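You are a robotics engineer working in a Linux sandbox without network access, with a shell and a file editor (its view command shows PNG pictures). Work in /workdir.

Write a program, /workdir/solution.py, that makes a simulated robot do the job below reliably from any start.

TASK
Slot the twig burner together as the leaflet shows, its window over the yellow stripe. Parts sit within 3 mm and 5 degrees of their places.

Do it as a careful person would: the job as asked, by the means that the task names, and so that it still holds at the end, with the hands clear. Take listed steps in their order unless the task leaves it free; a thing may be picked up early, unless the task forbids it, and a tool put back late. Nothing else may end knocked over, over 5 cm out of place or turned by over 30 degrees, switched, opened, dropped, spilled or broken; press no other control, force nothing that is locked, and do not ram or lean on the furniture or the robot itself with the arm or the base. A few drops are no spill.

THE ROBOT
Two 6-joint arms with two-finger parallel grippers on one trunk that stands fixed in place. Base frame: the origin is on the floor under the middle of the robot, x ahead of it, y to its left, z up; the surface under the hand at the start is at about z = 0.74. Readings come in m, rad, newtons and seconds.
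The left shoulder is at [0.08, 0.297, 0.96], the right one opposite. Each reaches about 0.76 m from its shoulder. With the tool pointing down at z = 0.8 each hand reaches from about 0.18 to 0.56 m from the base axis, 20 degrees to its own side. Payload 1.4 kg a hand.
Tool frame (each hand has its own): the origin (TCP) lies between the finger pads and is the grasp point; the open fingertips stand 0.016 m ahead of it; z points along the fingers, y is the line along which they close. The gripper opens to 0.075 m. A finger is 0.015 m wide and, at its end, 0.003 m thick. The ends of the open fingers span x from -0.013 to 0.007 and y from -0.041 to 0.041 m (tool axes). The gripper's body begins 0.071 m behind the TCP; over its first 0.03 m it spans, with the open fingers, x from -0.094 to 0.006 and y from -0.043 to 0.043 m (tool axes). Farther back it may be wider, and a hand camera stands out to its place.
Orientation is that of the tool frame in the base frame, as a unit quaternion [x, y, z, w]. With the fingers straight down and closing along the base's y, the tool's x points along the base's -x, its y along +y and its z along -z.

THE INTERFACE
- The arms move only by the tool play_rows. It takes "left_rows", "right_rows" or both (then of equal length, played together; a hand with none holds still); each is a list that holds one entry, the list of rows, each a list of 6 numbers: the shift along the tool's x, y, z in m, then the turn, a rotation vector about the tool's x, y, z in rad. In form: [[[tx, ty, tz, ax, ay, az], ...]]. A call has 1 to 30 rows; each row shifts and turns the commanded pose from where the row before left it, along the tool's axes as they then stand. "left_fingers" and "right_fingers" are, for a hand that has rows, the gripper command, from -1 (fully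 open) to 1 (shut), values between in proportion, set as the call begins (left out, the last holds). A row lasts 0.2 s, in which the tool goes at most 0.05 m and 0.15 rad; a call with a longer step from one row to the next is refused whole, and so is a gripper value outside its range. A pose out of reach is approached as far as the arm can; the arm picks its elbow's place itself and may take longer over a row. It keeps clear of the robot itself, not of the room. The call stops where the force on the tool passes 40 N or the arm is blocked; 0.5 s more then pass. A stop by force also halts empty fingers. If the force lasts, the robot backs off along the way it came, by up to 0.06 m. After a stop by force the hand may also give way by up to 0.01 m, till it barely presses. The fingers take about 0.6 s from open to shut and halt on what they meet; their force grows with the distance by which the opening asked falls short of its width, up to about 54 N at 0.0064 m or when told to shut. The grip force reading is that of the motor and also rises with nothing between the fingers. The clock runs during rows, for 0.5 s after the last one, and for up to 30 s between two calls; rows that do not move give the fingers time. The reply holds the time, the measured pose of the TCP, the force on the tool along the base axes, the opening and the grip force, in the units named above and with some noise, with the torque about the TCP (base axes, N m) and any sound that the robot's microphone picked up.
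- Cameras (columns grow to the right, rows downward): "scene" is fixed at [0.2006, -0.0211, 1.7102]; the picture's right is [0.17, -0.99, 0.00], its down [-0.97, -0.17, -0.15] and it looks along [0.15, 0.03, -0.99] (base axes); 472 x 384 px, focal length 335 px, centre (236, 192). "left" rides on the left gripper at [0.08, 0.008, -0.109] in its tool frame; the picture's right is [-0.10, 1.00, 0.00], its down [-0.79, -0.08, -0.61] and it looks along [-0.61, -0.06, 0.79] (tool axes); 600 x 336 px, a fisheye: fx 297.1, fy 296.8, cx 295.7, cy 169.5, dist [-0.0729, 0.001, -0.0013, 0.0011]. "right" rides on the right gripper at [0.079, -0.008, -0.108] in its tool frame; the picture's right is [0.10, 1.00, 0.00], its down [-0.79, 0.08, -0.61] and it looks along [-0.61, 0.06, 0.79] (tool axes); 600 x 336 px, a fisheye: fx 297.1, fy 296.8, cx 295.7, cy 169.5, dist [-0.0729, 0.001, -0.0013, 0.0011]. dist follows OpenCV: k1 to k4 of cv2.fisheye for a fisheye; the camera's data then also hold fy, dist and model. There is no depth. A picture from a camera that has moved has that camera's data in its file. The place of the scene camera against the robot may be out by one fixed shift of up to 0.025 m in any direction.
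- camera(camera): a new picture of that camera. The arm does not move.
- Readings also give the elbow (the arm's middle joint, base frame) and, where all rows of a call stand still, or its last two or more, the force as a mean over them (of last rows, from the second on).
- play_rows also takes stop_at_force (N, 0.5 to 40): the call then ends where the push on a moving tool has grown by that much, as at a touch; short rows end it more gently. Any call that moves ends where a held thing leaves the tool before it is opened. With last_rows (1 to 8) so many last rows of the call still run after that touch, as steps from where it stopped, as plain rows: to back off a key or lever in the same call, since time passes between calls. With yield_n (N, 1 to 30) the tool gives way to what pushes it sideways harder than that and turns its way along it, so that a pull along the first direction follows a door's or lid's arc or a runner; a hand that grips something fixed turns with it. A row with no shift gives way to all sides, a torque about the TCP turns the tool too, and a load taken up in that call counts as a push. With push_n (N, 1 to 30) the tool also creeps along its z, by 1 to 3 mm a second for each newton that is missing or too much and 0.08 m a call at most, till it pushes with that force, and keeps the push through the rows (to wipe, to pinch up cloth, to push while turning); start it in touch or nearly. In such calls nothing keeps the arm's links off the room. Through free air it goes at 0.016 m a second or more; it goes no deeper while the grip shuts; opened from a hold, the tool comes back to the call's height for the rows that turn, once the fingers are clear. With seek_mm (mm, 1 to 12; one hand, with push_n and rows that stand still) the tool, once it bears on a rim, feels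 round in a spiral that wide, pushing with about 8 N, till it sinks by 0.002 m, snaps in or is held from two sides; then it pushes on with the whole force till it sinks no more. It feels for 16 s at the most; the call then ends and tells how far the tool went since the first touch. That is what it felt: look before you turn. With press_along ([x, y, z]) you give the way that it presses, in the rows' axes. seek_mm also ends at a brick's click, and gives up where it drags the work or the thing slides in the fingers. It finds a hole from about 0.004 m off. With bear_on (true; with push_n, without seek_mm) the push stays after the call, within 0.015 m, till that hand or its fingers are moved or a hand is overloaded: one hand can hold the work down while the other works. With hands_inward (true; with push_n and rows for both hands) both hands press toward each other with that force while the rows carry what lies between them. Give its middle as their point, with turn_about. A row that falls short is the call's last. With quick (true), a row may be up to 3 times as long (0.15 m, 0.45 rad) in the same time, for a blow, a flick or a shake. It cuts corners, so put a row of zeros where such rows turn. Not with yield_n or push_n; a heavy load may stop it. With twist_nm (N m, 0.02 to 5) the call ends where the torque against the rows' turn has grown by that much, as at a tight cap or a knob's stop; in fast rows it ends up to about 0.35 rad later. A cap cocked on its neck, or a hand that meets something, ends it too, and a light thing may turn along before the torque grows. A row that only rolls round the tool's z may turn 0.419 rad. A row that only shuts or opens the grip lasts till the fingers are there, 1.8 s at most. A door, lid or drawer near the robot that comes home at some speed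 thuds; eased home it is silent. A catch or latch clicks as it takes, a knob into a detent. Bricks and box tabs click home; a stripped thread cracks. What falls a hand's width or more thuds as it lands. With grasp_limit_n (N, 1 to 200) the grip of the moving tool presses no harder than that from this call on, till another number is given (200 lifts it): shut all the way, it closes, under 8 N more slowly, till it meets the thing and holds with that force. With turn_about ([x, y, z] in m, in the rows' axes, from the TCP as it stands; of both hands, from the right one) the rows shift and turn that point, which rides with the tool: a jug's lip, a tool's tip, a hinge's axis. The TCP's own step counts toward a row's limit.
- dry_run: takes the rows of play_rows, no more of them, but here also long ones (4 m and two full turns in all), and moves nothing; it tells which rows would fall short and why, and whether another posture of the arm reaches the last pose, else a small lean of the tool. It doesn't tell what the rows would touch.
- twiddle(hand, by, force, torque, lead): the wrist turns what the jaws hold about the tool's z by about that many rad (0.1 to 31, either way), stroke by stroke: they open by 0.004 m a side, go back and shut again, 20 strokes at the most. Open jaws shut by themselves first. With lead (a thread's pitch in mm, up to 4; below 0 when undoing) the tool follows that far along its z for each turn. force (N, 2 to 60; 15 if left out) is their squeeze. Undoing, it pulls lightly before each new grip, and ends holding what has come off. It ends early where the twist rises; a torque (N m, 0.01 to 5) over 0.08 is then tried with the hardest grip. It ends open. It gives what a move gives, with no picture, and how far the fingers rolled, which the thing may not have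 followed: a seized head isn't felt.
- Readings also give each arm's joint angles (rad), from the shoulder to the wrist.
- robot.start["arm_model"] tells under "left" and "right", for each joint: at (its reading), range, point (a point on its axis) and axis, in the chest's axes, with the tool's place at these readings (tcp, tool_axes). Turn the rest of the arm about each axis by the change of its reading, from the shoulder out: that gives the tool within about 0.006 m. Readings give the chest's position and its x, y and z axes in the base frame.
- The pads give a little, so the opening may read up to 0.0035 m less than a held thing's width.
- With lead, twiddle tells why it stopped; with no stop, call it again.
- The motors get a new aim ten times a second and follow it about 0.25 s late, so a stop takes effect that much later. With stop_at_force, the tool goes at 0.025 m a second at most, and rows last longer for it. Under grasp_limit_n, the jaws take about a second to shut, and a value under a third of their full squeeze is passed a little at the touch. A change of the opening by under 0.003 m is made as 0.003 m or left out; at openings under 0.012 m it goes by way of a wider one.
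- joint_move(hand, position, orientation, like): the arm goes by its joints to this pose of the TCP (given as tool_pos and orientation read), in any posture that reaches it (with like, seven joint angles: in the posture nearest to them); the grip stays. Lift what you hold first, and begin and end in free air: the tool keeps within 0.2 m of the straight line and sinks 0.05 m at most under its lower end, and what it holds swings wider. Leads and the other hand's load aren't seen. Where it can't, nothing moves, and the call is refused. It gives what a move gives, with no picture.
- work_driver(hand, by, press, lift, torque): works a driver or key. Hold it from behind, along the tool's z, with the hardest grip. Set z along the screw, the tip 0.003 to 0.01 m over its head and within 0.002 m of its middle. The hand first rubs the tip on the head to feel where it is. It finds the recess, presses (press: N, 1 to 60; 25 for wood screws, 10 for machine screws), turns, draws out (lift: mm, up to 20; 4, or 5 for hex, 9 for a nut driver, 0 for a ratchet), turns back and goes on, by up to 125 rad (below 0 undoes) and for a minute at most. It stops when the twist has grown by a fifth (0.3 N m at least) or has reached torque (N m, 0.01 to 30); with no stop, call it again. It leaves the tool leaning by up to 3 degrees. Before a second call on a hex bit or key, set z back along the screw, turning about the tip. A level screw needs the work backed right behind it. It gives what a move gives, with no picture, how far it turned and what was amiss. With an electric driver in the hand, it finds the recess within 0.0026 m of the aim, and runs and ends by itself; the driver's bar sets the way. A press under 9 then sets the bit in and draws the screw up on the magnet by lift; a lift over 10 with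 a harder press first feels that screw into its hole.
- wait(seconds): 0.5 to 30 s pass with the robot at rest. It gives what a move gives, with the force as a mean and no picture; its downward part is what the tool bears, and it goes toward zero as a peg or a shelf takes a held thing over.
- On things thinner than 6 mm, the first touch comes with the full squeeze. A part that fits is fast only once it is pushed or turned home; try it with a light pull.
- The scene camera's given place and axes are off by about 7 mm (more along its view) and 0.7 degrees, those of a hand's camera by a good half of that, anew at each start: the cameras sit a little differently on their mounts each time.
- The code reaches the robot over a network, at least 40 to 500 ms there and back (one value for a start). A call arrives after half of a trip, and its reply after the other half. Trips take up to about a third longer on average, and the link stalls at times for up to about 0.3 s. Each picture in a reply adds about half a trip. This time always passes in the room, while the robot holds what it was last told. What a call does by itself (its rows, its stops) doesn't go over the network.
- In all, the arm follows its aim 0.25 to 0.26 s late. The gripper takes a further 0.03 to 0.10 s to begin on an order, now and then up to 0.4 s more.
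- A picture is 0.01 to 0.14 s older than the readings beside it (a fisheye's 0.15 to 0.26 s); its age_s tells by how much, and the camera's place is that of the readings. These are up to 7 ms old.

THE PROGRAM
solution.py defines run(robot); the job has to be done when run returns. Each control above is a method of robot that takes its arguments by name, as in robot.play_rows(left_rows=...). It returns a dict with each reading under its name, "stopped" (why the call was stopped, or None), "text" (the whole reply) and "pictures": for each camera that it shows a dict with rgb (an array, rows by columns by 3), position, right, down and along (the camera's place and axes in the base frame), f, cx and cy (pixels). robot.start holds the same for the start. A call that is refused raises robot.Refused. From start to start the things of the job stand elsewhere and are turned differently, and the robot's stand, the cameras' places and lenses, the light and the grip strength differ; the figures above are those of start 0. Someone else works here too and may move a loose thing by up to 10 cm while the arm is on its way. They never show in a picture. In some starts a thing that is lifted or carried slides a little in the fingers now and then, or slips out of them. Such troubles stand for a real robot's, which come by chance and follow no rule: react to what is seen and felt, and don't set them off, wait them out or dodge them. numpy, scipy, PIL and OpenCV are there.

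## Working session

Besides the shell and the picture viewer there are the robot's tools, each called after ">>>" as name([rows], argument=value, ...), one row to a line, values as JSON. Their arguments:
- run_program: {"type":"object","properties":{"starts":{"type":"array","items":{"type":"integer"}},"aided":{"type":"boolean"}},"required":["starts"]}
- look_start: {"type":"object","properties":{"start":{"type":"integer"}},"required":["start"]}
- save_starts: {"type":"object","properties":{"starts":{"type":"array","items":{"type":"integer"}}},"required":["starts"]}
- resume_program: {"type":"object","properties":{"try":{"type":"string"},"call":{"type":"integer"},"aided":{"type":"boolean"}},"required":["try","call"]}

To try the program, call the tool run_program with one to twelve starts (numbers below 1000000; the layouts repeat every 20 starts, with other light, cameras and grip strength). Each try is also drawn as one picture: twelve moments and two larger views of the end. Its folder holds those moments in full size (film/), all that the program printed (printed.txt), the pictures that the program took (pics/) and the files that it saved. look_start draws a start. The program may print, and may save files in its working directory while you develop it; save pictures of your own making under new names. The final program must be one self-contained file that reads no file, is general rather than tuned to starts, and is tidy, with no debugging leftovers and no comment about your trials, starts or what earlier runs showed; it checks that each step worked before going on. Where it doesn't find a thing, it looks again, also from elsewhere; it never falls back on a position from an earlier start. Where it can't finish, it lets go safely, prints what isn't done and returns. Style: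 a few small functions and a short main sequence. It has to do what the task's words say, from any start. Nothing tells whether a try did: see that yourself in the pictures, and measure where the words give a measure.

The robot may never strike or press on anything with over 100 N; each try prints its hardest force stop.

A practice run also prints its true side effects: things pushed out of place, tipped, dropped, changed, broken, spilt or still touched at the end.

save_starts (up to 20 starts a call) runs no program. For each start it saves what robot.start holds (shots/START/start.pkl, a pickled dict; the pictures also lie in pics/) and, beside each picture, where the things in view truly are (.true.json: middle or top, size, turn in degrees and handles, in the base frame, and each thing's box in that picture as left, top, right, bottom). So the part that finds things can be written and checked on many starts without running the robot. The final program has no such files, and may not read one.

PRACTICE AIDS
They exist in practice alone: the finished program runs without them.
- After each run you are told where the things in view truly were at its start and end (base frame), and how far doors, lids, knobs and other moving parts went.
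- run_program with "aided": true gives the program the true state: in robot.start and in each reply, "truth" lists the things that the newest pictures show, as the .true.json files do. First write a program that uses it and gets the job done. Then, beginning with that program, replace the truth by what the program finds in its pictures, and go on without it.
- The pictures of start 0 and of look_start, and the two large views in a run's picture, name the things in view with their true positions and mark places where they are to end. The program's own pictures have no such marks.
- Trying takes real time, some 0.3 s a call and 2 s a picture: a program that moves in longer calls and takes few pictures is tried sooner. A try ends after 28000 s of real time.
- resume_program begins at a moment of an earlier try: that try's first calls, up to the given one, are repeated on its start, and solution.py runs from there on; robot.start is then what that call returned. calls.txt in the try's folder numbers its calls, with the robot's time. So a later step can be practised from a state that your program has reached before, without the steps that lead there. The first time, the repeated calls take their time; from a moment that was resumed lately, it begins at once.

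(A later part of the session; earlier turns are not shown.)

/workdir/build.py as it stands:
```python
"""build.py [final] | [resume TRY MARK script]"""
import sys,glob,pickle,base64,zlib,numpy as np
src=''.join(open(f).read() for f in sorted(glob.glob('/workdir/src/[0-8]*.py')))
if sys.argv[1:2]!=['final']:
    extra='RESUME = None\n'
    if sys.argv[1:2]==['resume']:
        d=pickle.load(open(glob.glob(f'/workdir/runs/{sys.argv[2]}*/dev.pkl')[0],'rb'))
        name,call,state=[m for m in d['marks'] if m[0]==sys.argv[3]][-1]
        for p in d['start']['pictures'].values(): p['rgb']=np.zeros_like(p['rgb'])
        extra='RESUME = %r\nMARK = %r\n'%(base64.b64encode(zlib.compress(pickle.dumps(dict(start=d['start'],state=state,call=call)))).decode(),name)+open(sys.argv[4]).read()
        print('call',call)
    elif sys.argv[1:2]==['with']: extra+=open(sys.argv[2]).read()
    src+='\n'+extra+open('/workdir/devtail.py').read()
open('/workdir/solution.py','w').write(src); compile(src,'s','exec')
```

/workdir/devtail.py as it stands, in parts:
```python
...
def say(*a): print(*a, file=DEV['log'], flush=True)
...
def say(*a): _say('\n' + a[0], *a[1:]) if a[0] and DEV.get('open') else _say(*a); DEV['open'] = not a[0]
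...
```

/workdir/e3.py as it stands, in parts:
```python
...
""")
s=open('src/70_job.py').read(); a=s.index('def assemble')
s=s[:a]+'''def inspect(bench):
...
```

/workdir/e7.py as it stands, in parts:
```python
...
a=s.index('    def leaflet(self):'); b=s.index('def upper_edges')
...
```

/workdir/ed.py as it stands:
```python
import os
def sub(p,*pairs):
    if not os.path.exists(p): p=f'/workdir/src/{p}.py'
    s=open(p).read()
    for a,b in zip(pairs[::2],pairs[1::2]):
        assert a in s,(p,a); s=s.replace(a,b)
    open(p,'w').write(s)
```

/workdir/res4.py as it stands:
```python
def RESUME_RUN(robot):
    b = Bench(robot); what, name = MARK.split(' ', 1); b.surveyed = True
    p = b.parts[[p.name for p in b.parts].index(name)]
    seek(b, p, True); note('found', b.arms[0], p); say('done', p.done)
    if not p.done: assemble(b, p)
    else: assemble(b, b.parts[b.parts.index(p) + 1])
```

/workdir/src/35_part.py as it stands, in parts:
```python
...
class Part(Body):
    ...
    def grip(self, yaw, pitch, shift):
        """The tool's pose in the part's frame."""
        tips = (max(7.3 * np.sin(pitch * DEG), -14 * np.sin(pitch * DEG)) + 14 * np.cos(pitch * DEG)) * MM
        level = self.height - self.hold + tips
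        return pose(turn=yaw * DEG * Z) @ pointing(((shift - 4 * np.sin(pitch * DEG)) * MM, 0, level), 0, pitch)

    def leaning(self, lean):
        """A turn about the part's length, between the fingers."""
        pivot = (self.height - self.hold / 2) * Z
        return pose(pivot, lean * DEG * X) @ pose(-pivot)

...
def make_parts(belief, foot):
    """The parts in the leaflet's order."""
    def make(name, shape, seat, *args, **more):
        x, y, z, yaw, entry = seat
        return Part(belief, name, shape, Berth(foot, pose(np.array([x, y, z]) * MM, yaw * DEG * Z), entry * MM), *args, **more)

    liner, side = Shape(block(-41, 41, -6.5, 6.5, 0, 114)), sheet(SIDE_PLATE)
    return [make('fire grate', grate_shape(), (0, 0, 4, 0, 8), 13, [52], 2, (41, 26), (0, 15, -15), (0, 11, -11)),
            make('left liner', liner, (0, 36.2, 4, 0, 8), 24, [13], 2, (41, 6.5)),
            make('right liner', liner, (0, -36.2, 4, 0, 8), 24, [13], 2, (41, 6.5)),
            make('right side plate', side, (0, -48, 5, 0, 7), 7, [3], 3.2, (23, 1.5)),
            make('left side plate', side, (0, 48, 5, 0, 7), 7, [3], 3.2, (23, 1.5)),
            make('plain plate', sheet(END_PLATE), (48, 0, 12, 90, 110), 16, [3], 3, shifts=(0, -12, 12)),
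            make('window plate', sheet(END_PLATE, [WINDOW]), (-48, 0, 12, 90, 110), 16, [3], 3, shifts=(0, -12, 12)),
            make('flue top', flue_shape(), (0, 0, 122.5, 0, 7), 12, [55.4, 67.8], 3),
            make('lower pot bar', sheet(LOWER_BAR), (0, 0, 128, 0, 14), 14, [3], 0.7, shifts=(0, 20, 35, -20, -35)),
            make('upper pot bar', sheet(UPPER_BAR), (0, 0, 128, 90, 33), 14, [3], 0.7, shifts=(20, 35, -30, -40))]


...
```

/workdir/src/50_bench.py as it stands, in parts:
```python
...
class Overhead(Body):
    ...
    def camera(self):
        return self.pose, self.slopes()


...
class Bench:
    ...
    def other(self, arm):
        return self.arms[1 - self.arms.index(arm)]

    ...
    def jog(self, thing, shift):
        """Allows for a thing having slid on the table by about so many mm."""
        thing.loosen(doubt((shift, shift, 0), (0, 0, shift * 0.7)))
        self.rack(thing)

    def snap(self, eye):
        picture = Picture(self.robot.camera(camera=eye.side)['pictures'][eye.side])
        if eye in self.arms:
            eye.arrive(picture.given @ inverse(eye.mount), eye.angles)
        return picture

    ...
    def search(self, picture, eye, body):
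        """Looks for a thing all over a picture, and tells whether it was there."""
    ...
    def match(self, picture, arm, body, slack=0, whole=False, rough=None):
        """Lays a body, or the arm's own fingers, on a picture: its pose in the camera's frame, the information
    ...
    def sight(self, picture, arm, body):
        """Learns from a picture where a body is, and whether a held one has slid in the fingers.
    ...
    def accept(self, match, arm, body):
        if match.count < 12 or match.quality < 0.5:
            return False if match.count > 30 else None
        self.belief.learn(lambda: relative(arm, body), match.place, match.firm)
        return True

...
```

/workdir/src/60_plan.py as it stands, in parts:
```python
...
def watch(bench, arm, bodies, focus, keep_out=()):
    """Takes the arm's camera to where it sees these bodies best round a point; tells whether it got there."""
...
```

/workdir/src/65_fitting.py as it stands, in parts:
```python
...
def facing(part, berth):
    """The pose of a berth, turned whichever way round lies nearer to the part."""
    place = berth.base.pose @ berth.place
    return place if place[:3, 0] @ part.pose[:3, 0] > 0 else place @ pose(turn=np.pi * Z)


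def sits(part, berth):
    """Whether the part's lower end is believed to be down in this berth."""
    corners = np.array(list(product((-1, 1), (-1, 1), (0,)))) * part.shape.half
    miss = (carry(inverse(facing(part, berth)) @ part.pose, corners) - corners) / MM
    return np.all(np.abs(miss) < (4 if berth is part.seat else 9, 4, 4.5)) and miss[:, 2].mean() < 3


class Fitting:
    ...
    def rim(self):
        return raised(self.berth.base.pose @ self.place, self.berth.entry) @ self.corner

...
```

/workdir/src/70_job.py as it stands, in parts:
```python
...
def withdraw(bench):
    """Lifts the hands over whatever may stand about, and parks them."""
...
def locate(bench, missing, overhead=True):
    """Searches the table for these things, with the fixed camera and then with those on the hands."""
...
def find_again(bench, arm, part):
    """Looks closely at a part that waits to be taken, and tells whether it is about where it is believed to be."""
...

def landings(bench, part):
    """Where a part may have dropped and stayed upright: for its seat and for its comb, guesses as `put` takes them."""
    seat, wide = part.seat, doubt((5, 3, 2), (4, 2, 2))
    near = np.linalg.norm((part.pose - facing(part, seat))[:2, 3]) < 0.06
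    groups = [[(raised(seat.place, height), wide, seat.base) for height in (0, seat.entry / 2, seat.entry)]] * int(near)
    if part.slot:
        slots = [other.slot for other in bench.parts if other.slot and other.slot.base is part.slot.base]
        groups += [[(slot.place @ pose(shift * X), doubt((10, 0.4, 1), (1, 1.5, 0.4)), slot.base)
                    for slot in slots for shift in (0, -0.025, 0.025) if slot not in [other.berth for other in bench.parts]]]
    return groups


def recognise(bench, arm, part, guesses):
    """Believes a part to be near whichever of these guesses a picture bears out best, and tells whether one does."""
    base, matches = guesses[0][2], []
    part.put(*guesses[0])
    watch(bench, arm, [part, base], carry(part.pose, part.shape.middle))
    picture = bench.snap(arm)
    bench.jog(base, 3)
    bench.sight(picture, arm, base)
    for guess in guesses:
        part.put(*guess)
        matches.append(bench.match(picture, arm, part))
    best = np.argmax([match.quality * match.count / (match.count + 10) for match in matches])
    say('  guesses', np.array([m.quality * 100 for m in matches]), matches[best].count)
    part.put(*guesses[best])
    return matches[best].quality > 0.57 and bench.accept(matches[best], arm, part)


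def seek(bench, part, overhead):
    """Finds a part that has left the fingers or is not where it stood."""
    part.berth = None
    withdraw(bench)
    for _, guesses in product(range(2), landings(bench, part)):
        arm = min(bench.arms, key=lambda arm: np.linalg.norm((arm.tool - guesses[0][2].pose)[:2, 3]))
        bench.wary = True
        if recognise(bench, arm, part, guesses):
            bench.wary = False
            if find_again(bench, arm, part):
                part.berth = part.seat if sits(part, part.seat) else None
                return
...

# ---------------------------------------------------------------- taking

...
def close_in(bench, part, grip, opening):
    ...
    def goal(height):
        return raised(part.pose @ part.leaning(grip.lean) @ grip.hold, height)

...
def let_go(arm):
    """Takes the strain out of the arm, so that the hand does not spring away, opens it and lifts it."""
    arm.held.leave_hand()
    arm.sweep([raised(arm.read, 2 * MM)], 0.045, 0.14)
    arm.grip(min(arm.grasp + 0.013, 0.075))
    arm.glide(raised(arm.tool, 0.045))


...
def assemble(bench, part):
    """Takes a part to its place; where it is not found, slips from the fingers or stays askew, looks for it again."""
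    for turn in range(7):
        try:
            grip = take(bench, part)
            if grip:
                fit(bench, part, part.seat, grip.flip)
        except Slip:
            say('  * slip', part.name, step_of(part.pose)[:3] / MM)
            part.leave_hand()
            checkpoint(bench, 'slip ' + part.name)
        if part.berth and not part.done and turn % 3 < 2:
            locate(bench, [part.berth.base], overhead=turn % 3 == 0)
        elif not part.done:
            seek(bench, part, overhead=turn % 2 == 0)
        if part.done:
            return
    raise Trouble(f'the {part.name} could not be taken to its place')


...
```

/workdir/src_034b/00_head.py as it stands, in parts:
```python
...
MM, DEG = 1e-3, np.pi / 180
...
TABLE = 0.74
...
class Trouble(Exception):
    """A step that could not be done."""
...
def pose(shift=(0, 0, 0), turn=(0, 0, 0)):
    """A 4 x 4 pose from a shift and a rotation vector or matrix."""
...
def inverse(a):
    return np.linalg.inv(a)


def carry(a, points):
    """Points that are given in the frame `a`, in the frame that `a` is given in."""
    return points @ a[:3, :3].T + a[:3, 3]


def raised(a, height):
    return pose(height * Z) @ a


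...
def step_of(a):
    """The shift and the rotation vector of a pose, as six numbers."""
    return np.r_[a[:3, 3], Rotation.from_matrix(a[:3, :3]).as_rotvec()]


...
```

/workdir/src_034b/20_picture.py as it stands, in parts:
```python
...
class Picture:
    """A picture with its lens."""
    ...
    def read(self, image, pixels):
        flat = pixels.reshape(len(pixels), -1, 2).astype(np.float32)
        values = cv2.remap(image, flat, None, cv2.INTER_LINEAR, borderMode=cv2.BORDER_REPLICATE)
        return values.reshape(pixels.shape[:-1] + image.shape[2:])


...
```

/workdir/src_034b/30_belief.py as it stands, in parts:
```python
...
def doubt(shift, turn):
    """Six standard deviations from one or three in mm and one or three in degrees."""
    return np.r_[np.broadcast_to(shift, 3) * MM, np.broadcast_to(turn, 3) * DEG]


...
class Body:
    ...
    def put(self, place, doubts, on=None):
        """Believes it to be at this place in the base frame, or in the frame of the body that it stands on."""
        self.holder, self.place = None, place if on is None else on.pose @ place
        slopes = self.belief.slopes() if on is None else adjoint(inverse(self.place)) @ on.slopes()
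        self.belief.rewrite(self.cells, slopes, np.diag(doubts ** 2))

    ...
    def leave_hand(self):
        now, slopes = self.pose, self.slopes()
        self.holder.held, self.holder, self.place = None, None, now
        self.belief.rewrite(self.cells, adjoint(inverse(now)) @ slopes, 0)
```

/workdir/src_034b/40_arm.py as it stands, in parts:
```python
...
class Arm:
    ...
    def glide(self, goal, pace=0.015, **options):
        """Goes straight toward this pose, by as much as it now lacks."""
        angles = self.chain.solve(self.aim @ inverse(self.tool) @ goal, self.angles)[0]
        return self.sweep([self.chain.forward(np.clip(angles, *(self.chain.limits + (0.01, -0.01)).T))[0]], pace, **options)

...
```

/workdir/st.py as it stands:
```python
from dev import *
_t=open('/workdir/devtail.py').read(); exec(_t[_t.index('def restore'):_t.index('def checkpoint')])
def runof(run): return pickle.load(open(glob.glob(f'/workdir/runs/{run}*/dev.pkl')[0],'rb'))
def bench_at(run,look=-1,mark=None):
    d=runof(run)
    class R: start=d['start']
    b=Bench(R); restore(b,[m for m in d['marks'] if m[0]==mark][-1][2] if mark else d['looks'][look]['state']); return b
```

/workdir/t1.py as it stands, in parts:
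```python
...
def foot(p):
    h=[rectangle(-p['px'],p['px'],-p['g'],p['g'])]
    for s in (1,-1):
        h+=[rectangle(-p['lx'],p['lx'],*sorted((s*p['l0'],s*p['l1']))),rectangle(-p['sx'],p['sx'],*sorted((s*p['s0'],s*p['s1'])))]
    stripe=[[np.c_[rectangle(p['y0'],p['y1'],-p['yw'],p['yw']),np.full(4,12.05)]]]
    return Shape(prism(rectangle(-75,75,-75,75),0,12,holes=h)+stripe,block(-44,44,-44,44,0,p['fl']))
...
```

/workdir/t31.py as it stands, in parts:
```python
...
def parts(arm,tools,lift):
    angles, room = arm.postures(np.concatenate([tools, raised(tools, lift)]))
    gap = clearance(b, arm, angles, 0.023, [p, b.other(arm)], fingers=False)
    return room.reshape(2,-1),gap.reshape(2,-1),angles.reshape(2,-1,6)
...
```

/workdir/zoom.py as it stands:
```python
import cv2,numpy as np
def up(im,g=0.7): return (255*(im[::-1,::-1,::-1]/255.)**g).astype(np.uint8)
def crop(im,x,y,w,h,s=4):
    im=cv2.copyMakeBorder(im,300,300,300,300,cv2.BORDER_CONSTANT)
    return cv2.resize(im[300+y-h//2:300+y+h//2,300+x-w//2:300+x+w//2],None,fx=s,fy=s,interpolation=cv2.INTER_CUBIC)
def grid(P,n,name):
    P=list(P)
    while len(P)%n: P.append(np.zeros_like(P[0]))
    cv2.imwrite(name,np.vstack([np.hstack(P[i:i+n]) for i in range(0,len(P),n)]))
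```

```bash
cd /workdir && cat > e9.py <<'E'
from ed import sub
sub('35_part',"Berth = namedtuple('Berth', 'base place entry')  # a place in the frame of a body, and the way from its rim down to it\n",
'''@dataclass(eq=False)
class Berth:
    """A place in the frame of a body, and how far it lies below its rim."""
    base: Body
    place: np.ndarray
    entry: float
''')
sub('00_head',"from itertools","from dataclasses import dataclass\nfrom itertools")
sub('20_picture',"95)].mean(0)","95)].mean(0) + 1")
E
PYTHONPATH=. python3 e9.py; python3 build.py resume 037_start101 'slip left side plate' res4.py
```

```text
call 245
```

>>> resume_program(try="037_start101", call=245)

```text
start 101: the program ran to its end; ended at 500 s after 12 calls; force stops 0; side effects: camp side1 on the floor; picture: runs/039_start101/film.png
truly, at the start (base frame, m): side plate middle [0.437, 0.353, 0.808], turned 9.0 degrees; side plate middle [0.443, 0.317, 0.808], turned 9.0 degrees; plain plate middle [0.448, 0.281, 0.801], turned 9.0 degrees; window plate middle [0.454, 0.246, 0.801], turned 9.0 degrees; fire grate middle [0.236, 0.15, 0.752], turned 139.0 degrees; firebrick liner middle [0.491, -0.005, 0.803], turned -89.0 degrees; firebrick liner middle [0.492, -0.057, 0.803], turned -89.0 degrees; flue top middle [0.299, -0.068, 0.75], turned 114.0 degrees; lower pot bar middle [0.251, 0.342, 0.762], turned 17.0 degrees; upper pot bar middle [0.263, 0.303, 0.762], turned 17.0 degrees; bar comb middle [0.257, 0.322, 0.749], turned -73.0 degrees; burner foot plate middle [0.375, 0.125, 0.746], turned -90.0 degrees; plate comb middle [0.446, 0.299, 0.756], turned -81.0 degrees; liner comb middle [0.491, -0.031, 0.752], turned -89.0 degrees; leaflet middle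 [0.665, 0.151, 0.873], turned -93.0 degrees
truly, at the end (base frame, m): side plate middle [0.374, 0.077, 0.807], turned 0.0 degrees; plain plate middle [0.429, 0.378, 0.801], turned -30.0 degrees; window plate middle [0.412, 0.348, 0.801], turned -30.0 degrees; fire grate middle [0.375, 0.125, 0.756], turned 90.0 degrees; firebrick liner middle [0.375, 0.161, 0.801], turned -90.0 degrees; firebrick liner middle [0.374, 0.089, 0.801], turned -90.0 degrees; flue top middle [0.299, -0.068, 0.75], turned 114.0 degrees; lower pot bar middle [0.251, 0.342, 0.762], turned 17.0 degrees; upper pot bar middle [0.263, 0.303, 0.762], turned 17.0 degrees; plate comb middle [0.438, 0.393, 0.756], turned -120.0 degrees; blanket middle [0.419, -0.377, 0.763], its own corners [[0.283, -0.374, 0.741], [0.389, -0.422, 0.741], [0.487, -0.33, 0.745], [0.446, -0.462, 0.741]], 21% lying open; burner foot plate middle [0.375, 0.125, 0.746], turned -90.0 degrees; bar comb middle [0.257, 0.322, 0.749], turned -73.0 degrees; leaflet middle [0.665, 0.151, 0.873], turned -93.0 degrees; liner comb middle [0.491, -0.032, 0.752], turned -90.0 degrees
<run_path>.Trouble: the left side plate has fallen
calls 257 pics 4 cpu 5
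```

```bash
cd /workdir && cat runs/039_start101/log.txt | cut -c1-220; tail -14 runs/039_start101/calls.txt | cut -c1-200; ls runs/039_start101/film
```

```text
  ! 250 play_rows heard: thud, thud, thud

look 0 l | foot plate ok n135 q0.79 d2.1/0.2 
  guesses [27.2 32.6 33.2] 187

look 1 l | plate comb NO n134 q0.14 d0.0/0.0 
  guesses [30.3 26.5 30.6 34.3 35.7 28.7] 175

look 2 l | foot plate ok n140 q0.78 d0.5/0.1 
  guesses [30.3 31.7 29.7] 195

look 3 l | plate comb NO n134 q0.12 d0.0/0.0 
  guesses [30.9 30.2 27.6 36.4 37.1 37.5] 171
  File "solution.py", line 1762, in run
  File "solution.py", line 1679, in RESUME_RUN
  File "solution.py", line 1436, in seek
<run_path>.Trouble: the left side plate has fallen
244 463.4 s play_rows
245 464.7 s play_rows
246 466.8 s play_rows
247 468.8 s play_rows
248 471.6 s play_rows
249 476.7 s play_rows
250 480.1 s play_rows
251 480.6 s camera
252 486.2 s play_rows
253 486.6 s camera
254 492.9 s play_rows
255 493.4 s camera
256 499.3 s play_rows
257 499.7 s camera
00_463s.png
01_463s.png
02_463s.png
03_493s.png
04_493s.png
05_493s.png
06_493s.png
07_493s.png
08_493s.png
09_500s.png
10_500s.png
11_500s.png
```

View /workdir/runs/039_start101/film.png

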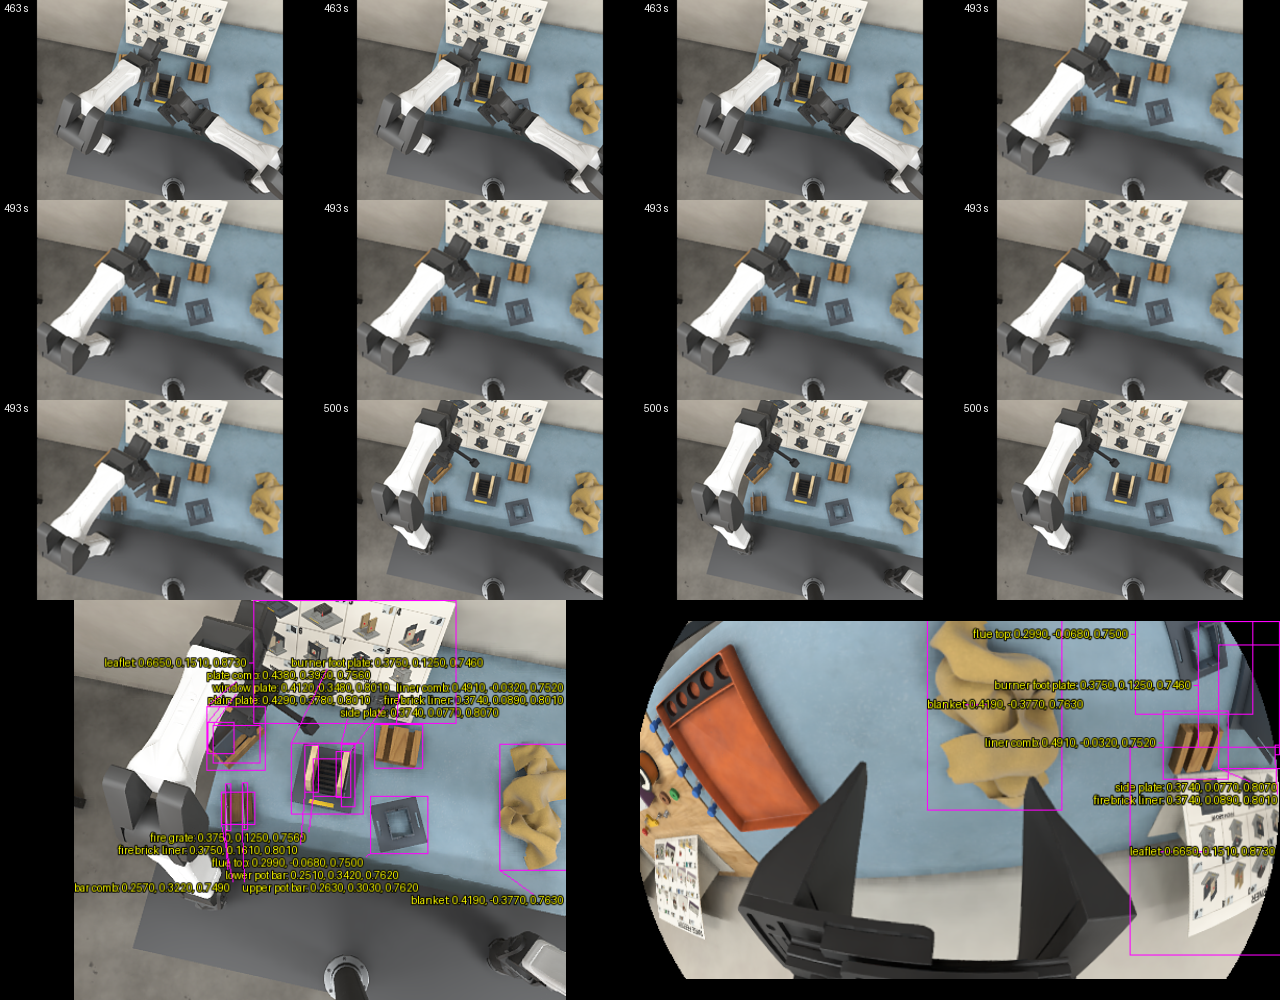

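```bash
cd /workdir && cat > e9.py <<'E'
from ed import sub
sub('70_job',"            part.leave_hand()\n            checkpoint","            let_go(part.holder)\n            checkpoint")
sub('res4.py',"    seek(b, p, True)","    a = min(b.arms, key=lambda a: a.opening); a.grip(0.016); a.glide(raised(a.tool, 0.045))\n    seek(b, p, True)")
E
PYTHONPATH=. python3 e9.py; python3 build.py resume 037_start101 'slip left side plate' res4.py
```

```text
call 245
```

>>> resume_program(try="037_start101", call=245)

```text
start 101: the program ran to its end; ended at 503 s after 13 calls; force stops 0; side effects: none; picture: runs/040_start101/film.png
truly, at the start (base frame, m): side plate middle [0.437, 0.353, 0.808], turned 9.0 degrees; side plate middle [0.443, 0.317, 0.808], turned 9.0 degrees; plain plate middle [0.448, 0.281, 0.801], turned 9.0 degrees; window plate middle [0.454, 0.246, 0.801], turned 9.0 degrees; fire grate middle [0.236, 0.15, 0.752], turned 139.0 degrees; firebrick liner middle [0.491, -0.005, 0.803], turned -89.0 degrees; firebrick liner middle [0.492, -0.057, 0.803], turned -89.0 degrees; flue top middle [0.299, -0.068, 0.75], turned 114.0 degrees; lower pot bar middle [0.251, 0.342, 0.762], turned 17.0 degrees; upper pot bar middle [0.263, 0.303, 0.762], turned 17.0 degrees; bar comb middle [0.257, 0.322, 0.749], turned -73.0 degrees; burner foot plate middle [0.375, 0.125, 0.746], turned -90.0 degrees; plate comb middle [0.446, 0.299, 0.756], turned -81.0 degrees; liner comb middle [0.491, -0.031, 0.752], turned -89.0 degrees; leaflet middle [0.665, 0.151, 0.873], turned -93.0 degrees
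truly, at the end (base frame, m): side plate middle [0.374, 0.077, 0.807], turned 0.0 degrees; side plate middle [0.376, 0.209, 0.803], turned 1.0 degrees; plain plate middle [0.448, 0.283, 0.801], turned 8.0 degrees; window plate middle [0.453, 0.25, 0.801], turned 8.0 degrees; fire grate middle [0.375, 0.125, 0.756], turned 90.0 degrees; firebrick liner middle [0.375, 0.161, 0.801], turned -90.0 degrees; firebrick liner middle [0.374, 0.089, 0.801], turned -90.0 degrees; flue top middle [0.299, -0.068, 0.75], turned 114.0 degrees; lower pot bar middle [0.251, 0.342, 0.762], turned 17.0 degrees; upper pot bar middle [0.263, 0.303, 0.762], turned 17.0 degrees; plate comb middle [0.446, 0.301, 0.756], turned -82.0 degrees; blanket middle [0.419, -0.377, 0.763], its own corners [[0.283, -0.374, 0.741], [0.389, -0.422, 0.741], [0.487, -0.33, 0.745], [0.446, -0.462, 0.741]], 21% lying open; burner foot plate middle [0.375, 0.125, 0.746], turned -90.0 degrees; bar comb middle [0.257, 0.322, 0.749], turned -73.0 degrees; leaflet middle [0.665, 0.151, 0.873], turned -93.0 degrees; liner comb middle [0.491, -0.032, 0.752], turned -90.0 degrees
<run_path>.Trouble: the left side plate has fallen
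calls 258 pics 4 cpu 4
```

```bash
cd /workdir && head -22 runs/040_start101/log.txt | cut -c1-200 | sed 's/  */ /g'; python3 build.py resume 037_start133 'slip plain plate' res4.py
```

```text
look 0 l | foot plate ok n140 q0.53 d1.3/0.1 
 guesses [33.8 31.9 30.5] 174

look 1 l | plate comb ok n112 q0.71 d11.4/0.9 
 guesses [21.3 20.4 18.2 24.5 19.9 31.7] 143

look 2 l | foot plate ok n141 q0.71 d0.9/0.1 
 guesses [41. 38.2 35.7] 165

look 3 l | plate comb ok n133 q0.82 d0.8/0.1 
 guesses [27.2 27.5 17. 25.6 32.4 26.4] 144
 File "solution.py", line 1763, in run
 File "solution.py", line 1680, in RESUME_RUN
 File "solution.py", line 1436, in seek
<run_path>.Trouble: the left side plate has fallen
call 280
```

>>> resume_program(try="037_start133", call=280)

```text
start 133: the program ran to its end; ended at 496 s after 66 calls; force stops 0; side effects: none; picture: runs/041_start133/film.png
truly, at the start (base frame, m): side plate middle [0.525, 0.359, 0.808], turned -2.0 degrees; side plate middle [0.523, 0.323, 0.808], turned -2.0 degrees; plain plate middle [0.522, 0.287, 0.801], turned -2.0 degrees; window plate middle [0.52, 0.251, 0.801], turned -2.0 degrees; fire grate middle [0.316, -0.121, 0.752], turned -162.0 degrees; firebrick liner middle [0.594, -0.054, 0.803], turned -88.0 degrees; firebrick liner middle [0.596, -0.106, 0.803], turned -88.0 degrees; flue top middle [0.472, -0.151, 0.75], turned 92.0 degrees; lower pot bar middle [0.362, 0.313, 0.762], turned -14.0 degrees; upper pot bar middle [0.352, 0.274, 0.762], turned -14.0 degrees; bar comb middle [0.357, 0.293, 0.749], turned -104.0 degrees; burner foot plate middle [0.475, 0.125, 0.746], turned -90.0 degrees; plate comb middle [0.522, 0.305, 0.756], turned -92.0 degrees; liner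 comb middle [0.595, -0.08, 0.752], turned -88.0 degrees
truly, at the end (base frame, m): side plate middle [0.475, 0.077, 0.807], turned 0.0 degrees; side plate middle [0.474, 0.173, 0.807], turned 0.0 degrees; plain plate middle [0.523, 0.125, 0.807], turned -90.0 degrees; window plate middle [0.52, 0.251, 0.801], turned -2.0 degrees; fire grate middle [0.474, 0.125, 0.756], turned -90.0 degrees; firebrick liner middle [0.474, 0.161, 0.801], turned -90.0 degrees; firebrick liner middle [0.475, 0.089, 0.801], turned -90.0 degrees; flue top middle [0.472, -0.151, 0.75], turned 92.0 degrees; lower pot bar middle [0.362, 0.313, 0.762], turned -14.0 degrees; upper pot bar middle [0.352, 0.274, 0.762], turned -14.0 degrees; burner foot plate middle [0.475, 0.125, 0.746], turned -90.0 degrees; plate comb middle [0.522, 0.305, 0.756], turned -92.0 degrees; leaflet middle [0.771, 0.16, 0.873], turned -93.0 degrees; bar comb middle [0.357, 0.293, 0.749], turned -104.0 degrees; liner comb middle [0.594, -0.085, 0.752], turned -87.0 degrees; blanket middle [0.519, -0.377, 0.763], its own corners [[0.383, -0.374, 0.741], [0.489, -0.422, 0.741], [0.588, -0.33, 0.745], [0.546, -0.462, 0.741]], 21% lying open
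calls 346 pics 18 cpu 6
```

```bash
cd /workdir && head -26 runs/041_start133/log.txt | cut -c1-200 | sed 's/  */ /g'
```

```text
look 0 l | plate comb ok n236 q0.59 d1.1/0.1 
 guesses [34.3 34.6 24.7 38.5 38.3 31.2 79.1 78.5 41.8] 142

look 1 l | foot plate ok n34 q0.66 d1.2/0.1 | plain plate ok n96 q0.77 d1.5/0.3 
 > found off [-163.2 -22. -5.8] [ 0.1 0.1 87.9] sd [0.8 0.6 0.7] [0.3 0.3 0.3] F [0.9 0. 0.5] w 0.0749 lag [-0.1 -1. 1.9] tcp in part [ -7.6 -32.4 154.2] call 287
done False
 grip left (0, 50, -12, 0, 0.0, 2.0)

look 2 l | foot plate ok n26 q0.64 d0.7/0.1 | plain plate ok n110 q0.74 d0.5/0.3 
 grip left (0, 50, -12, 0, 0.0, 2.0)

look 3 l | plain plate ok n75 q0.69 d1.2/0.2 
look 4 l | foot plate ok n18 q0.85 d0.8/0.1 | plain plate ok n76 q0.74 d0.4/0.1 
look 5 l | foot plate ok n36 q0.85 d0.5/0.1 | plain plate ok n64 q0.71 d0.2/0.1 
 > gripped off [-162.9 -23.4 -5.8] [ 0.1 0. 88.1] sd [1.5 0.4 0.4] [0.2 0.2 0.2] F [-0.2 -0.1 -0.3] w 0.0029 lag [-0.5 -0.4 -1.7] tcp in part [-13.7 -0.2 110.5] call 306

look 6 l | plain plate ok n68 q0.80 d0.7/0.3 
 > lifted off [-163.3 -26.8 36.3] [-0.2 0.7 88.3] sd [2.5 0.8 1.4] [0.2 0.8 0.3] F [ 0.7 0.4 -3. ] w 0.0029 lag [-15.7 1.4 -25.4] tcp in part [-13.5 -0.1 110.6] call 309

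look 7 l | plain plate ok n69 q0.79 d0.4/0.1 
== mark fit plain plate call 312

look 8 r | foot plate ok n24 q0.80 d0.9/0.1 | plain plate ok n170 q0.78 d1.1/0.3 | right side plate ok n129 q0.59 d1.2/0.9 | left side plate ok n134 q0.64 d0.5/0.2 
look 9 l | plain plate ok n67 q0.77 d0.0/0.0 | right side plate ok n71 q0.67 d2.5/0.1 
 steer rot (-0.0 -5.1 0.2) lag (9 6 18 / 2.0 -2.3 -0.1) F (0.1 0.0 -2.6) sg -1 1 [5 0 4 0 5] [ 5. -0.3 3.8]
```

```bash
cd /workdir && python3 show.py 040_start101 0 2 s=1.3 raw=1 && echo ok
```

```text
ok
```

View /workdir/view/a.png

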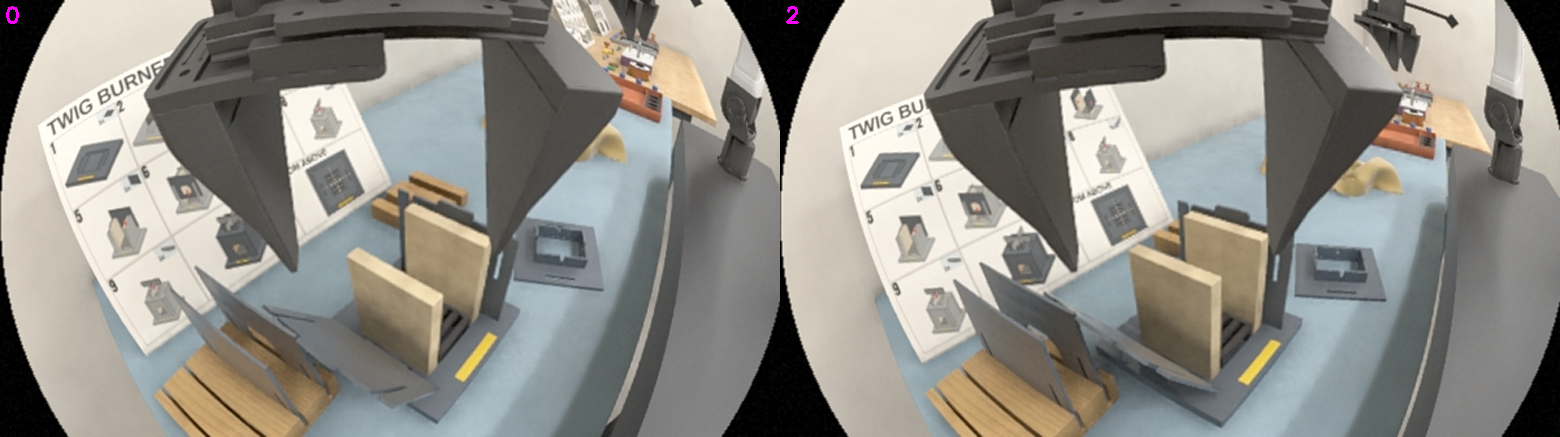

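```bash
cd /workdir && cat > t35.py <<'E'
from st import *
d=runof('040_start101'); lost=bench_at('037_start101',mark='slip left side plate').parts[4].pose
for k in (0,2):
    b=bench_at('040_start101',k); pic=Picture(d['looks'][k]['data']); arm=b.arms[0]; p=b.parts[4]
    b.jog(b.foot,3); b.sight(pic,arm,b.foot)
    for sd in ((6,6,4,5,2,4),(10,10,6,6,3,6)):
      t=time.time(); out=[]
      for lean in range(-60,61,10):
        place=inverse(b.foot.pose)@pose((*lost[:2,3],TABLE+0.008),lost[:3,:3])@pose(turn=lean*DEG*X)
        p.put(place,doubt(sd[:3],sd[3:]),b.foot); m=b.match(pic,arm,p); out.append((m.quality,m.count,lean,arm.camera()[0]@m.place))
      q,c,l,P=max(out,key=lambda o:o[0]); print(np.array([o[0] for o in out]),c,l,carry(P,p.shape.middle).round(3),step_of(P)[3:]/DEG,round(time.time()-t,1))
E
python3 t35.py
```

```text
[0.41 0.4  0.75 0.76 0.75 0.43 0.42 0.3  0.45 0.33 0.39 0.41 0.48] 151 -30 [0.37 0.21 0.8 ] [-35.25  -2.89   1.03] 0.9
[0.4  0.39 0.75 0.75 0.77 0.6  0.42 0.42 0.37 0.39 0.43 0.39 0.39] 154 -20 [0.37 0.21 0.8 ] [-35.19  -2.98   1.11] 0.9
[0.41 0.45 0.73 0.75 0.71 0.37 0.45 0.37 0.35 0.34 0.37 0.37 0.4 ] 119 -30 [0.37 0.21 0.8 ] [-35.14  -3.3    1.05] 0.8
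[0.41 0.49 0.73 0.71 0.72 0.69 0.34 0.38 0.44 0.4  0.39 0.37 0.41] 114 -40 [0.38 0.21 0.8 ] [-35.13  -2.59   0.6 ] 1.0
```

```bash
cd /workdir && cat > e9.py <<'E'
from ed import sub
s=open('src/70_job.py').read()
a=s.index('def landings(bench, part):'); b=s.index('# ---------------------------------------------------------------- taking')
s=s[:a]+'''def landings(bench, part):
    """Where a part may have dropped to: for each of its seat, its comb and the table below, the body that gives
    the frame, the places in that frame and how far off they may be."""
    seat, below = part.seat, pose((*part.pose[:2, 3], TABLE + 0.008), step_of(part.pose)[5] * Z)
    if np.linalg.norm((below - facing(part, seat))[:2, 3]) < 0.06:
        yield seat.base, [raised(seat.place, share * seat.entry) for share in (0, 0.5, 1)], doubt((5, 3, 2), (4, 2, 2))
    if part.slot:
        taken = [other.berth for other in bench.parts]
        slots = [other.slot for other in bench.parts if other.slot not in taken and other.slot.base is part.slot.base]
        yield part.slot.base, [slot.place @ pose(x * X) for slot in slots for x in (0, -0.025, 0.025)], doubt((10, 0.4, 1), (1, 1.5, 0.4))
        falls = [pose((x * MM, y * MM, 0), yaw * DEG * Z) @ pose(turn=lean * DEG * X)
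                 for x, y, yaw, lean in bench.rng.normal(0, (15, 25, 12, 70), (500, 4)).clip(-90, 90)]
        yield bench.foot, list(inverse(bench.foot.pose) @ below @ np.array([np.eye(4)] + falls)), doubt((10, 10, 6), (6, 3, 6))


def recognise(bench, arm, part, base, places, doubts):
    """Believes a part to be near whichever of these places a picture bears out best, and tells whether one does."""
    part.put(places[0], doubts, base)
    watch(bench, arm, [part, base], carry(part.pose, part.shape.middle))
    picture, matches = bench.snap(arm), []
    bench.jog(base, 3)
    bench.sight(picture, arm, base)
    for place in places:
        part.put(place, doubts, base)
        matches.append(bench.match(picture, arm, part))
    best = np.argmax([match.quality * match.count / (match.count + 15) for match in matches])
    say('  guesses', np.sort([m.quality * 100 for m in matches])[::-1][:10], matches[best].count, matches[best].quality, step_of(arm.camera()[0] @ matches[best].place) / doubt(1, 1))
    part.put(places[best], doubts, base)
    return matches[best].quality > 0.57 and bench.accept(matches[best], arm, part)


def seek(bench, part, overhead):
    """Finds a part that has left the fingers or is not where it stood."""
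    part.berth = None
    withdraw(bench)
    for base, places, doubts in 2 * list(landings(bench, part)):
        arm = min(bench.arms, key=lambda arm: np.linalg.norm((arm.tool - base.pose @ places[0])[:2, 3]))
        bench.wary = True
        if recognise(bench, arm, part, base, places, doubts):
            bench.wary = False
            if find_again(bench, arm, part):
                part.berth = part.seat if sits(part, part.seat) else None
                return
    if part.slot:
        raise Trouble(f'the {part.name} has fallen and is not to be found')
    locate(bench, [part], overhead)


'''+s[b:]
open('src/70_job.py','w').write(s)
sub('70_job',"for other in bench.parts if other.slot not in taken and other.slot.base","for other in bench.parts if other.slot and other.slot not in taken and other.slot.base",
"        return raised(part.pose @ part.leaning(grip.lean) @ grip.hold, height)","        return part.pose @ pose(height * Z) @ part.leaning(grip.lean) @ grip.hold")
E
PYTHONPATH=. python3 e9.py; python3 build.py resume 037_start101 'slip left side plate' res4.py
```

```text
call 245
```

>>> resume_program(try="037_start101", call=245)

```text
start 101: the program ran to its end; ended at 701 s after 120 calls; force stops 0; side effects: none; picture: runs/042_start101/film.png
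truly, at the start (base frame, m): side plate middle [0.437, 0.353, 0.808], turned 9.0 degrees; side plate middle [0.443, 0.317, 0.808], turned 9.0 degrees; plain plate middle [0.448, 0.281, 0.801], turned 9.0 degrees; window plate middle [0.454, 0.246, 0.801], turned 9.0 degrees; fire grate middle [0.236, 0.15, 0.752], turned 139.0 degrees; firebrick liner middle [0.491, -0.005, 0.803], turned -89.0 degrees; firebrick liner middle [0.492, -0.057, 0.803], turned -89.0 degrees; flue top middle [0.299, -0.068, 0.75], turned 114.0 degrees; lower pot bar middle [0.251, 0.342, 0.762], turned 17.0 degrees; upper pot bar middle [0.263, 0.303, 0.762], turned 17.0 degrees; bar comb middle [0.257, 0.322, 0.749], turned -73.0 degrees; burner foot plate middle [0.375, 0.125, 0.746], turned -90.0 degrees; plate comb middle [0.446, 0.299, 0.756], turned -81.0 degrees; liner comb middle [0.491, -0.031, 0.752], turned -89.0 degrees; leaflet middle [0.665, 0.151, 0.873], turned -93.0 degrees
truly, at the end (base frame, m): side plate middle [0.374, 0.077, 0.807], turned 0.0 degrees; side plate middle [0.374, 0.171, 0.807], turned 0.0 degrees; plain plate middle [0.448, 0.284, 0.801], turned 8.0 degrees; window plate middle [0.453, 0.25, 0.801], turned 8.0 degrees; fire grate middle [0.375, 0.125, 0.756], turned 90.0 degrees; firebrick liner middle [0.375, 0.161, 0.801], turned -90.0 degrees; firebrick liner middle [0.374, 0.089, 0.801], turned -90.0 degrees; flue top middle [0.299, -0.068, 0.75], turned 114.0 degrees; lower pot bar middle [0.251, 0.342, 0.762], turned 17.0 degrees; upper pot bar middle [0.263, 0.303, 0.762], turned 17.0 degrees; burner foot plate middle [0.375, 0.125, 0.746], turned -90.0 degrees; plate comb middle [0.446, 0.302, 0.756], turned -82.0 degrees; bar comb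 middle [0.257, 0.322, 0.749], turned -73.0 degrees; blanket middle [0.419, -0.377, 0.763], its own corners [[0.283, -0.374, 0.741], [0.389, -0.422, 0.741], [0.487, -0.33, 0.745], [0.446, -0.462, 0.741]], 21% lying open; liner comb middle [0.491, -0.032, 0.752], turned -90.0 degrees; leaflet middle [0.665, 0.151, 0.873], turned -93.0 degrees
calls 365 pics 28 cpu 33
```

```bash
cd /workdir && head -32 runs/042_start101/log.txt | cut -c1-200 | sed 's/  */ /g'
```

```text
look 0 l | foot plate ok n140 q0.53 d1.5/0.0 
 guesses [32.8 32.1 30.9] 170 0.32832629608179476 [372.6 176.5 743.9 6.9 -0.1 -1.9]

look 1 l | plate comb ok n110 q0.73 d11.4/1.0 
 guesses [26.6 26.6 24.4 22.3 21.7 16.4] 157 0.2656747960763947 [434.4 326.1 746.7 -0. -3.1 8.8]

look 2 l | foot plate ok n144 q0.72 d0.7/0.1 
 guesses [86.5 82.6 82.6 76.3 76.3 75.6 74.5 73.4 73. 72.8] 128 0.7625422036880088 [372.6 178.1 751.1 -35.3 -2.4 1.1]

look 3 l | foot plate ok n82 q0.62 d1.4/0.1 | left side plate ok n167 q0.77 d1.5/0.4 
 > found off [3.8 0.3 7.5] [-35.2 -2.4 -0. ] sd [0.6 0.4 0.9] [0.2 0.3 0.3] F [-1.4 1.3 -0.9] w 0.0749 lag [ 5.1 -3.6 4.9] tcp in part [-12.4 -83.6 175.4] call 258
done False
 grip left (0, 15, 0, 0, 0.0, 0.0)

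look 4 l | foot plate ok n74 q0.59 d0.8/0.1 | left side plate ok n164 q0.73 d0.4/0.1 
 grip left (0, 15, 0, 0, 0.0, 0.0)

look 5 l | foot plate ok n38 q0.78 d0.5/0.1 | left side plate ok n41 q0.72 d0.9/0.4 
look 6 l | foot plate ok n45 q0.79 d0.8/0.1 | left side plate ok n75 q0.64 d0.2/0.0 
look 7 l | foot plate ok n47 q0.85 d0.5/0.0 | left side plate ok n111 q0.71 d0.4/0.0 
 > gripped off [3. 0.1 7.9] [-35.2 -2.4 0.3] sd [0.8 0.3 0.6] [0.1 0.3 0.2] F [-0. 1.3 0.8] w 0.0027 lag [ 9.5 -5.1 7.5] tcp in part [ -1.4 0.6 131.7] call 270

look 8 l | foot plate ok n39 q0.84 d0.9/0.1 | left side plate ok n94 q0.67 d0.8/0.3 
 > lifted off [ 2.2 0.8 129.7] [-34.8 -2.3 0.7] sd [3. 0.4 1.1] [0.2 1.1 0.2] F [-0.6 -0.1 -4.2] w 0.0027 lag [ 1.4 0.4 -7.5] tcp in part [ -1.1 -0.1 131.5] call 274

look 9 l | foot plate ok n50 q0.74 d0.0/0.0 | left side plate NO n94 q0.49 d0.0/0.0 
== mark fit left side plate call 277

look 10 r | foot plate ok n148 q0.79 d1.2/0.2 | left side plate ok n151 q0.68 d7.4/1.2 SLID0.42 | fire grate ok n126 q0.71 d0.3/0.1 | left liner ok n74 q0.83 d0.2/0.3 | right liner ok n23 q0.81 d0.0/0
look 11 l | foot plate ok n51 q0.75 d0.2/0.0 | left side plate ok n93 q0.79 d3.1/1.4 SLID0.53 | fire grate ok n142 q0.60 d0.2/0.1 | left liner ok n61 q0.82 d0.3/0.3 | right liner ok n74 q0.85 d0.3/0.2
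 [-3. -3. -3.5 5. 4. ] [-6.1 -4. 2.2]
```

```bash
cd /workdir && tail -n +33 runs/042_start101/log.txt | grep . | cut -c1-190 | sed 's/  */ /g' | grep -v "^ \[" | tail -45
```

```text
look 12 l | foot plate ok n23 q0.81 d0.2/0.0 | left side plate NO n93 q0.50 d0.0/0.0 
 > missed off [12.7 6.3 29. ] [-0.2 -0.5 -0. ] sd [3.9 0.4 1.5] [0.2 1.5 0.2] F [-0.9 0.8 -3.4] w 0.0023 lag [ 1.9 -0.9 0.8] tcp in part [ 0.1 -0. 136.3] call 293
look 13 r | foot plate ok n148 q0.82 d0.1/0.1 | left side plate ok n145 q0.70 d2.5/1.9 | fire grate ok n127 q0.73 d0.3/0.0 | left liner ok n74 q0.83 d0.1/0.4 | right liner ok n23 q0.83 d0.1/
look 14 l | foot plate ok n22 q0.79 d0.2/0.0 | left side plate NO n93 q0.50 d0.0/0.0 | fire grate ok n120 q0.62 d0.1/0.0 | left liner ok n42 q0.79 d0.3/0.3 | right liner ok n62 q0.83 d0.2/0.
look 15 l | foot plate ok n33 q0.83 d0.3/0.0 | left side plate ok n93 q0.71 d1.2/0.4 
 > missed off [15.7 -3.5 30. ] [-0.8 -0. -0.1] sd [1.5 0.3 0.8] [0.1 0.6 0.2] F [-0.4 0.8 -3.7] w 0.0023 lag [1.9 0.7 0.6] tcp in part [ -1.6 0.2 136.9] call 309
look 16 r | foot plate ok n148 q0.80 d0.2/0.1 | left side plate ok n147 q0.74 d11.7/5.6 SLID0.56 | fire grate ok n126 q0.72 d0.3/0.1 | left liner ok n74 q0.81 d0.2/0.5 | right liner ok n23 q
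look 17 l | foot plate ok n34 q0.81 d0.1/0.0 | left side plate ok n93 q0.77 d0.5/0.2 | fire grate ok n106 q0.65 d0.2/0.1 | left liner ok n16 q0.85 d0.2/0.3 | right liner ok n56 q0.83 d0.2/0.
look 18 l | foot plate ok n24 q0.79 d0.4/0.1 | left side plate ok n95 q0.72 d0.9/0.3 
 > missed off [16.5 -2.9 32. ] [-0.5 -0.3 0. ] sd [1.5 0.4 0.7] [0.1 0.6 0.2] F [-0.9 0.4 -3.4] w 0.0023 lag [-2. 0.8 -0.6] tcp in part [ -3.5 0.4 137.3] call 324
look 19 r | foot plate ok n148 q0.79 d0.2/0.0 | left side plate ok n148 q0.71 d7.8/3.1 | fire grate ok n126 q0.71 d0.2/0.0 | left liner ok n74 q0.82 d0.1/0.4 | right liner ok n23 q0.81 d0.0/
look 20 l | foot plate ok n24 q0.79 d0.2/0.0 | left side plate ok n91 q0.76 d0.1/0.1 | fire grate ok n80 q0.70 d0.3/0.1 | left liner ok n14 q0.86 d0.4/0.3 | right liner ok n52 q0.83 d0.2/0.2
look 21 l | foot plate ok n23 q0.75 d0.7/0.1 | left side plate ok n93 q0.77 d12.9/6.5 SLID0.66 
 > missed off [ 0. -1. 29.1] [-0.5 6.3 -0.2] sd [4.1 0.5 1.2] [0.2 1.1 0.2] F [-1.6 0.2 -3.8] w 0.0023 lag [-2. 1.1 -1.2] tcp in part [ -5.9 0.4 138.2] call 341
look 22 r | foot plate ok n148 q0.82 d0.1/0.0 | left side plate ok n153 q0.75 d0.5/0.3 | fire grate ok n127 q0.72 d0.2/0.1 | left liner ok n74 q0.81 d0.1/0.5 | right liner ok n23 q0.85 d0.0/
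look 23 l | foot plate ok n22 q0.79 d0.0/0.0 | left side plate ok n93 q0.77 d0.1/0.0 | fire grate ok n69 q0.72 d0.1/0.0 | left liner ok n20 q0.81 d0.3/0.3 | right liner ok n54 q0.83 d0.1/0.1
look 24 l | foot plate ok n25 q0.74 d0.6/0.1 | left side plate ok n94 q0.66 d14.2/6.2 SLID0.51 
look 25 r | foot plate ok n145 q0.78 d0.1/0.0 | left side plate ok n133 q0.63 d15.4/7.1 SLID0.42 
 > tried off [-0.4 -1.5 0.5] [0.2 0.9 0.4] sd [0.8 0.6 0.4] [0.2 0.3 0.3] F [-4. 0.7 3.6] w 0.0023 lag [-5.1 -0.7 4.1] tcp in part [ -6. 0.2 137.3] call 359
look 26 r | foot plate ok n144 q0.82 d0.0/0.0 | left side plate ok n136 q0.65 d0.4/1.0 
look 27 l | foot plate ok n16 q0.82 d0.2/0.0 | left side plate ok n86 q0.75 d0.8/0.7 
 > left off [-1.2 -1. 0.7] [1.6 0.4 0.6] sd [0.7 0.5 0.4] [0.2 0.3 0.2] F [-0.8 -0.4 0.1] w 0.0152 lag [ 4.4 -3.1 5.3] tcp in part [ -0.6 1.5 189.2] call 364
```

```bash
cd /workdir && cat > t36.py <<'E'
import sys,glob,re,numpy as np
np.set_printoptions(precision=1,suppress=True,linewidth=200)
for run in sys.argv[1:]:
  for d in sorted(glob.glob(f'/workdir/runs/{run}*')):
    out=[]; g=None
    for l in open(d+'/log.txt'):
        if l.startswith('== mark'): name=''.join(w[0] for w in l.split()[3:-2]).upper()
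        m=re.search(r'> (\w+) off .*tcp in part \[([^]]*)\]',l)
        if m:
            v=np.array([float(x) for x in m[2].split()])
            if m[1]=='gripped': g=v; done=False
            elif m[1] in('lifted','tried','missed') and g is not None and not done and np.hypot(*(v-g)[[0,2]])>3.2: out.append(f'{name}:{m[1][0]}{(v-g)[[0,2]]}'); done=True
        if '* slip' in l: out.append(name+':OUT')
    if out: print(d.split('/')[-1],*out)
E
python3 t36.py 028 032 034 037
```

```text
028_start70 FT:t[0.7 4.7]
028_start73 RSP:OUT
032_start82 FT:t[0.8 6.1]
032_start85 PP:t[0.9 3.9] WP:OUT
032_start95 WP:t[2.2 6.7]
034_start117 LL:OUT
034_start118 RL:m[-1.5 -4.2]
037_start101 FG:t[0.7 4.6] LSP:OUT LSP:OUT
037_start105 RSP:t[0.5 4. ]
037_start114 LSP:t[0.6 6.9] PP:t[0.  7.1] WP:t[-0.3  3.4]
037_start133 PP:OUT PP:t[18.1  0. ]
037_start136 LL:t[2.2 4.5] PP:t[-2.6  4.1] UPB:OUT UPB:t[ 7.1 -0.7]
```

```bash
cd /workdir && sed -i 's/5, 0, 7), 7, \[3\]/5, 0, 7), 10, [3]/' src/35_part.py && grep -n "side plate" src/35_part.py && python3 build.py
```

```text
56:            make('right side plate', side, (0, -48, 5, 0, 7), 10, [3], 3.2, (23, 1.5)),
57:            make('left side plate', side, (0, 48, 5, 0, 7), 10, [3], 3.2, (23, 1.5)),
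```

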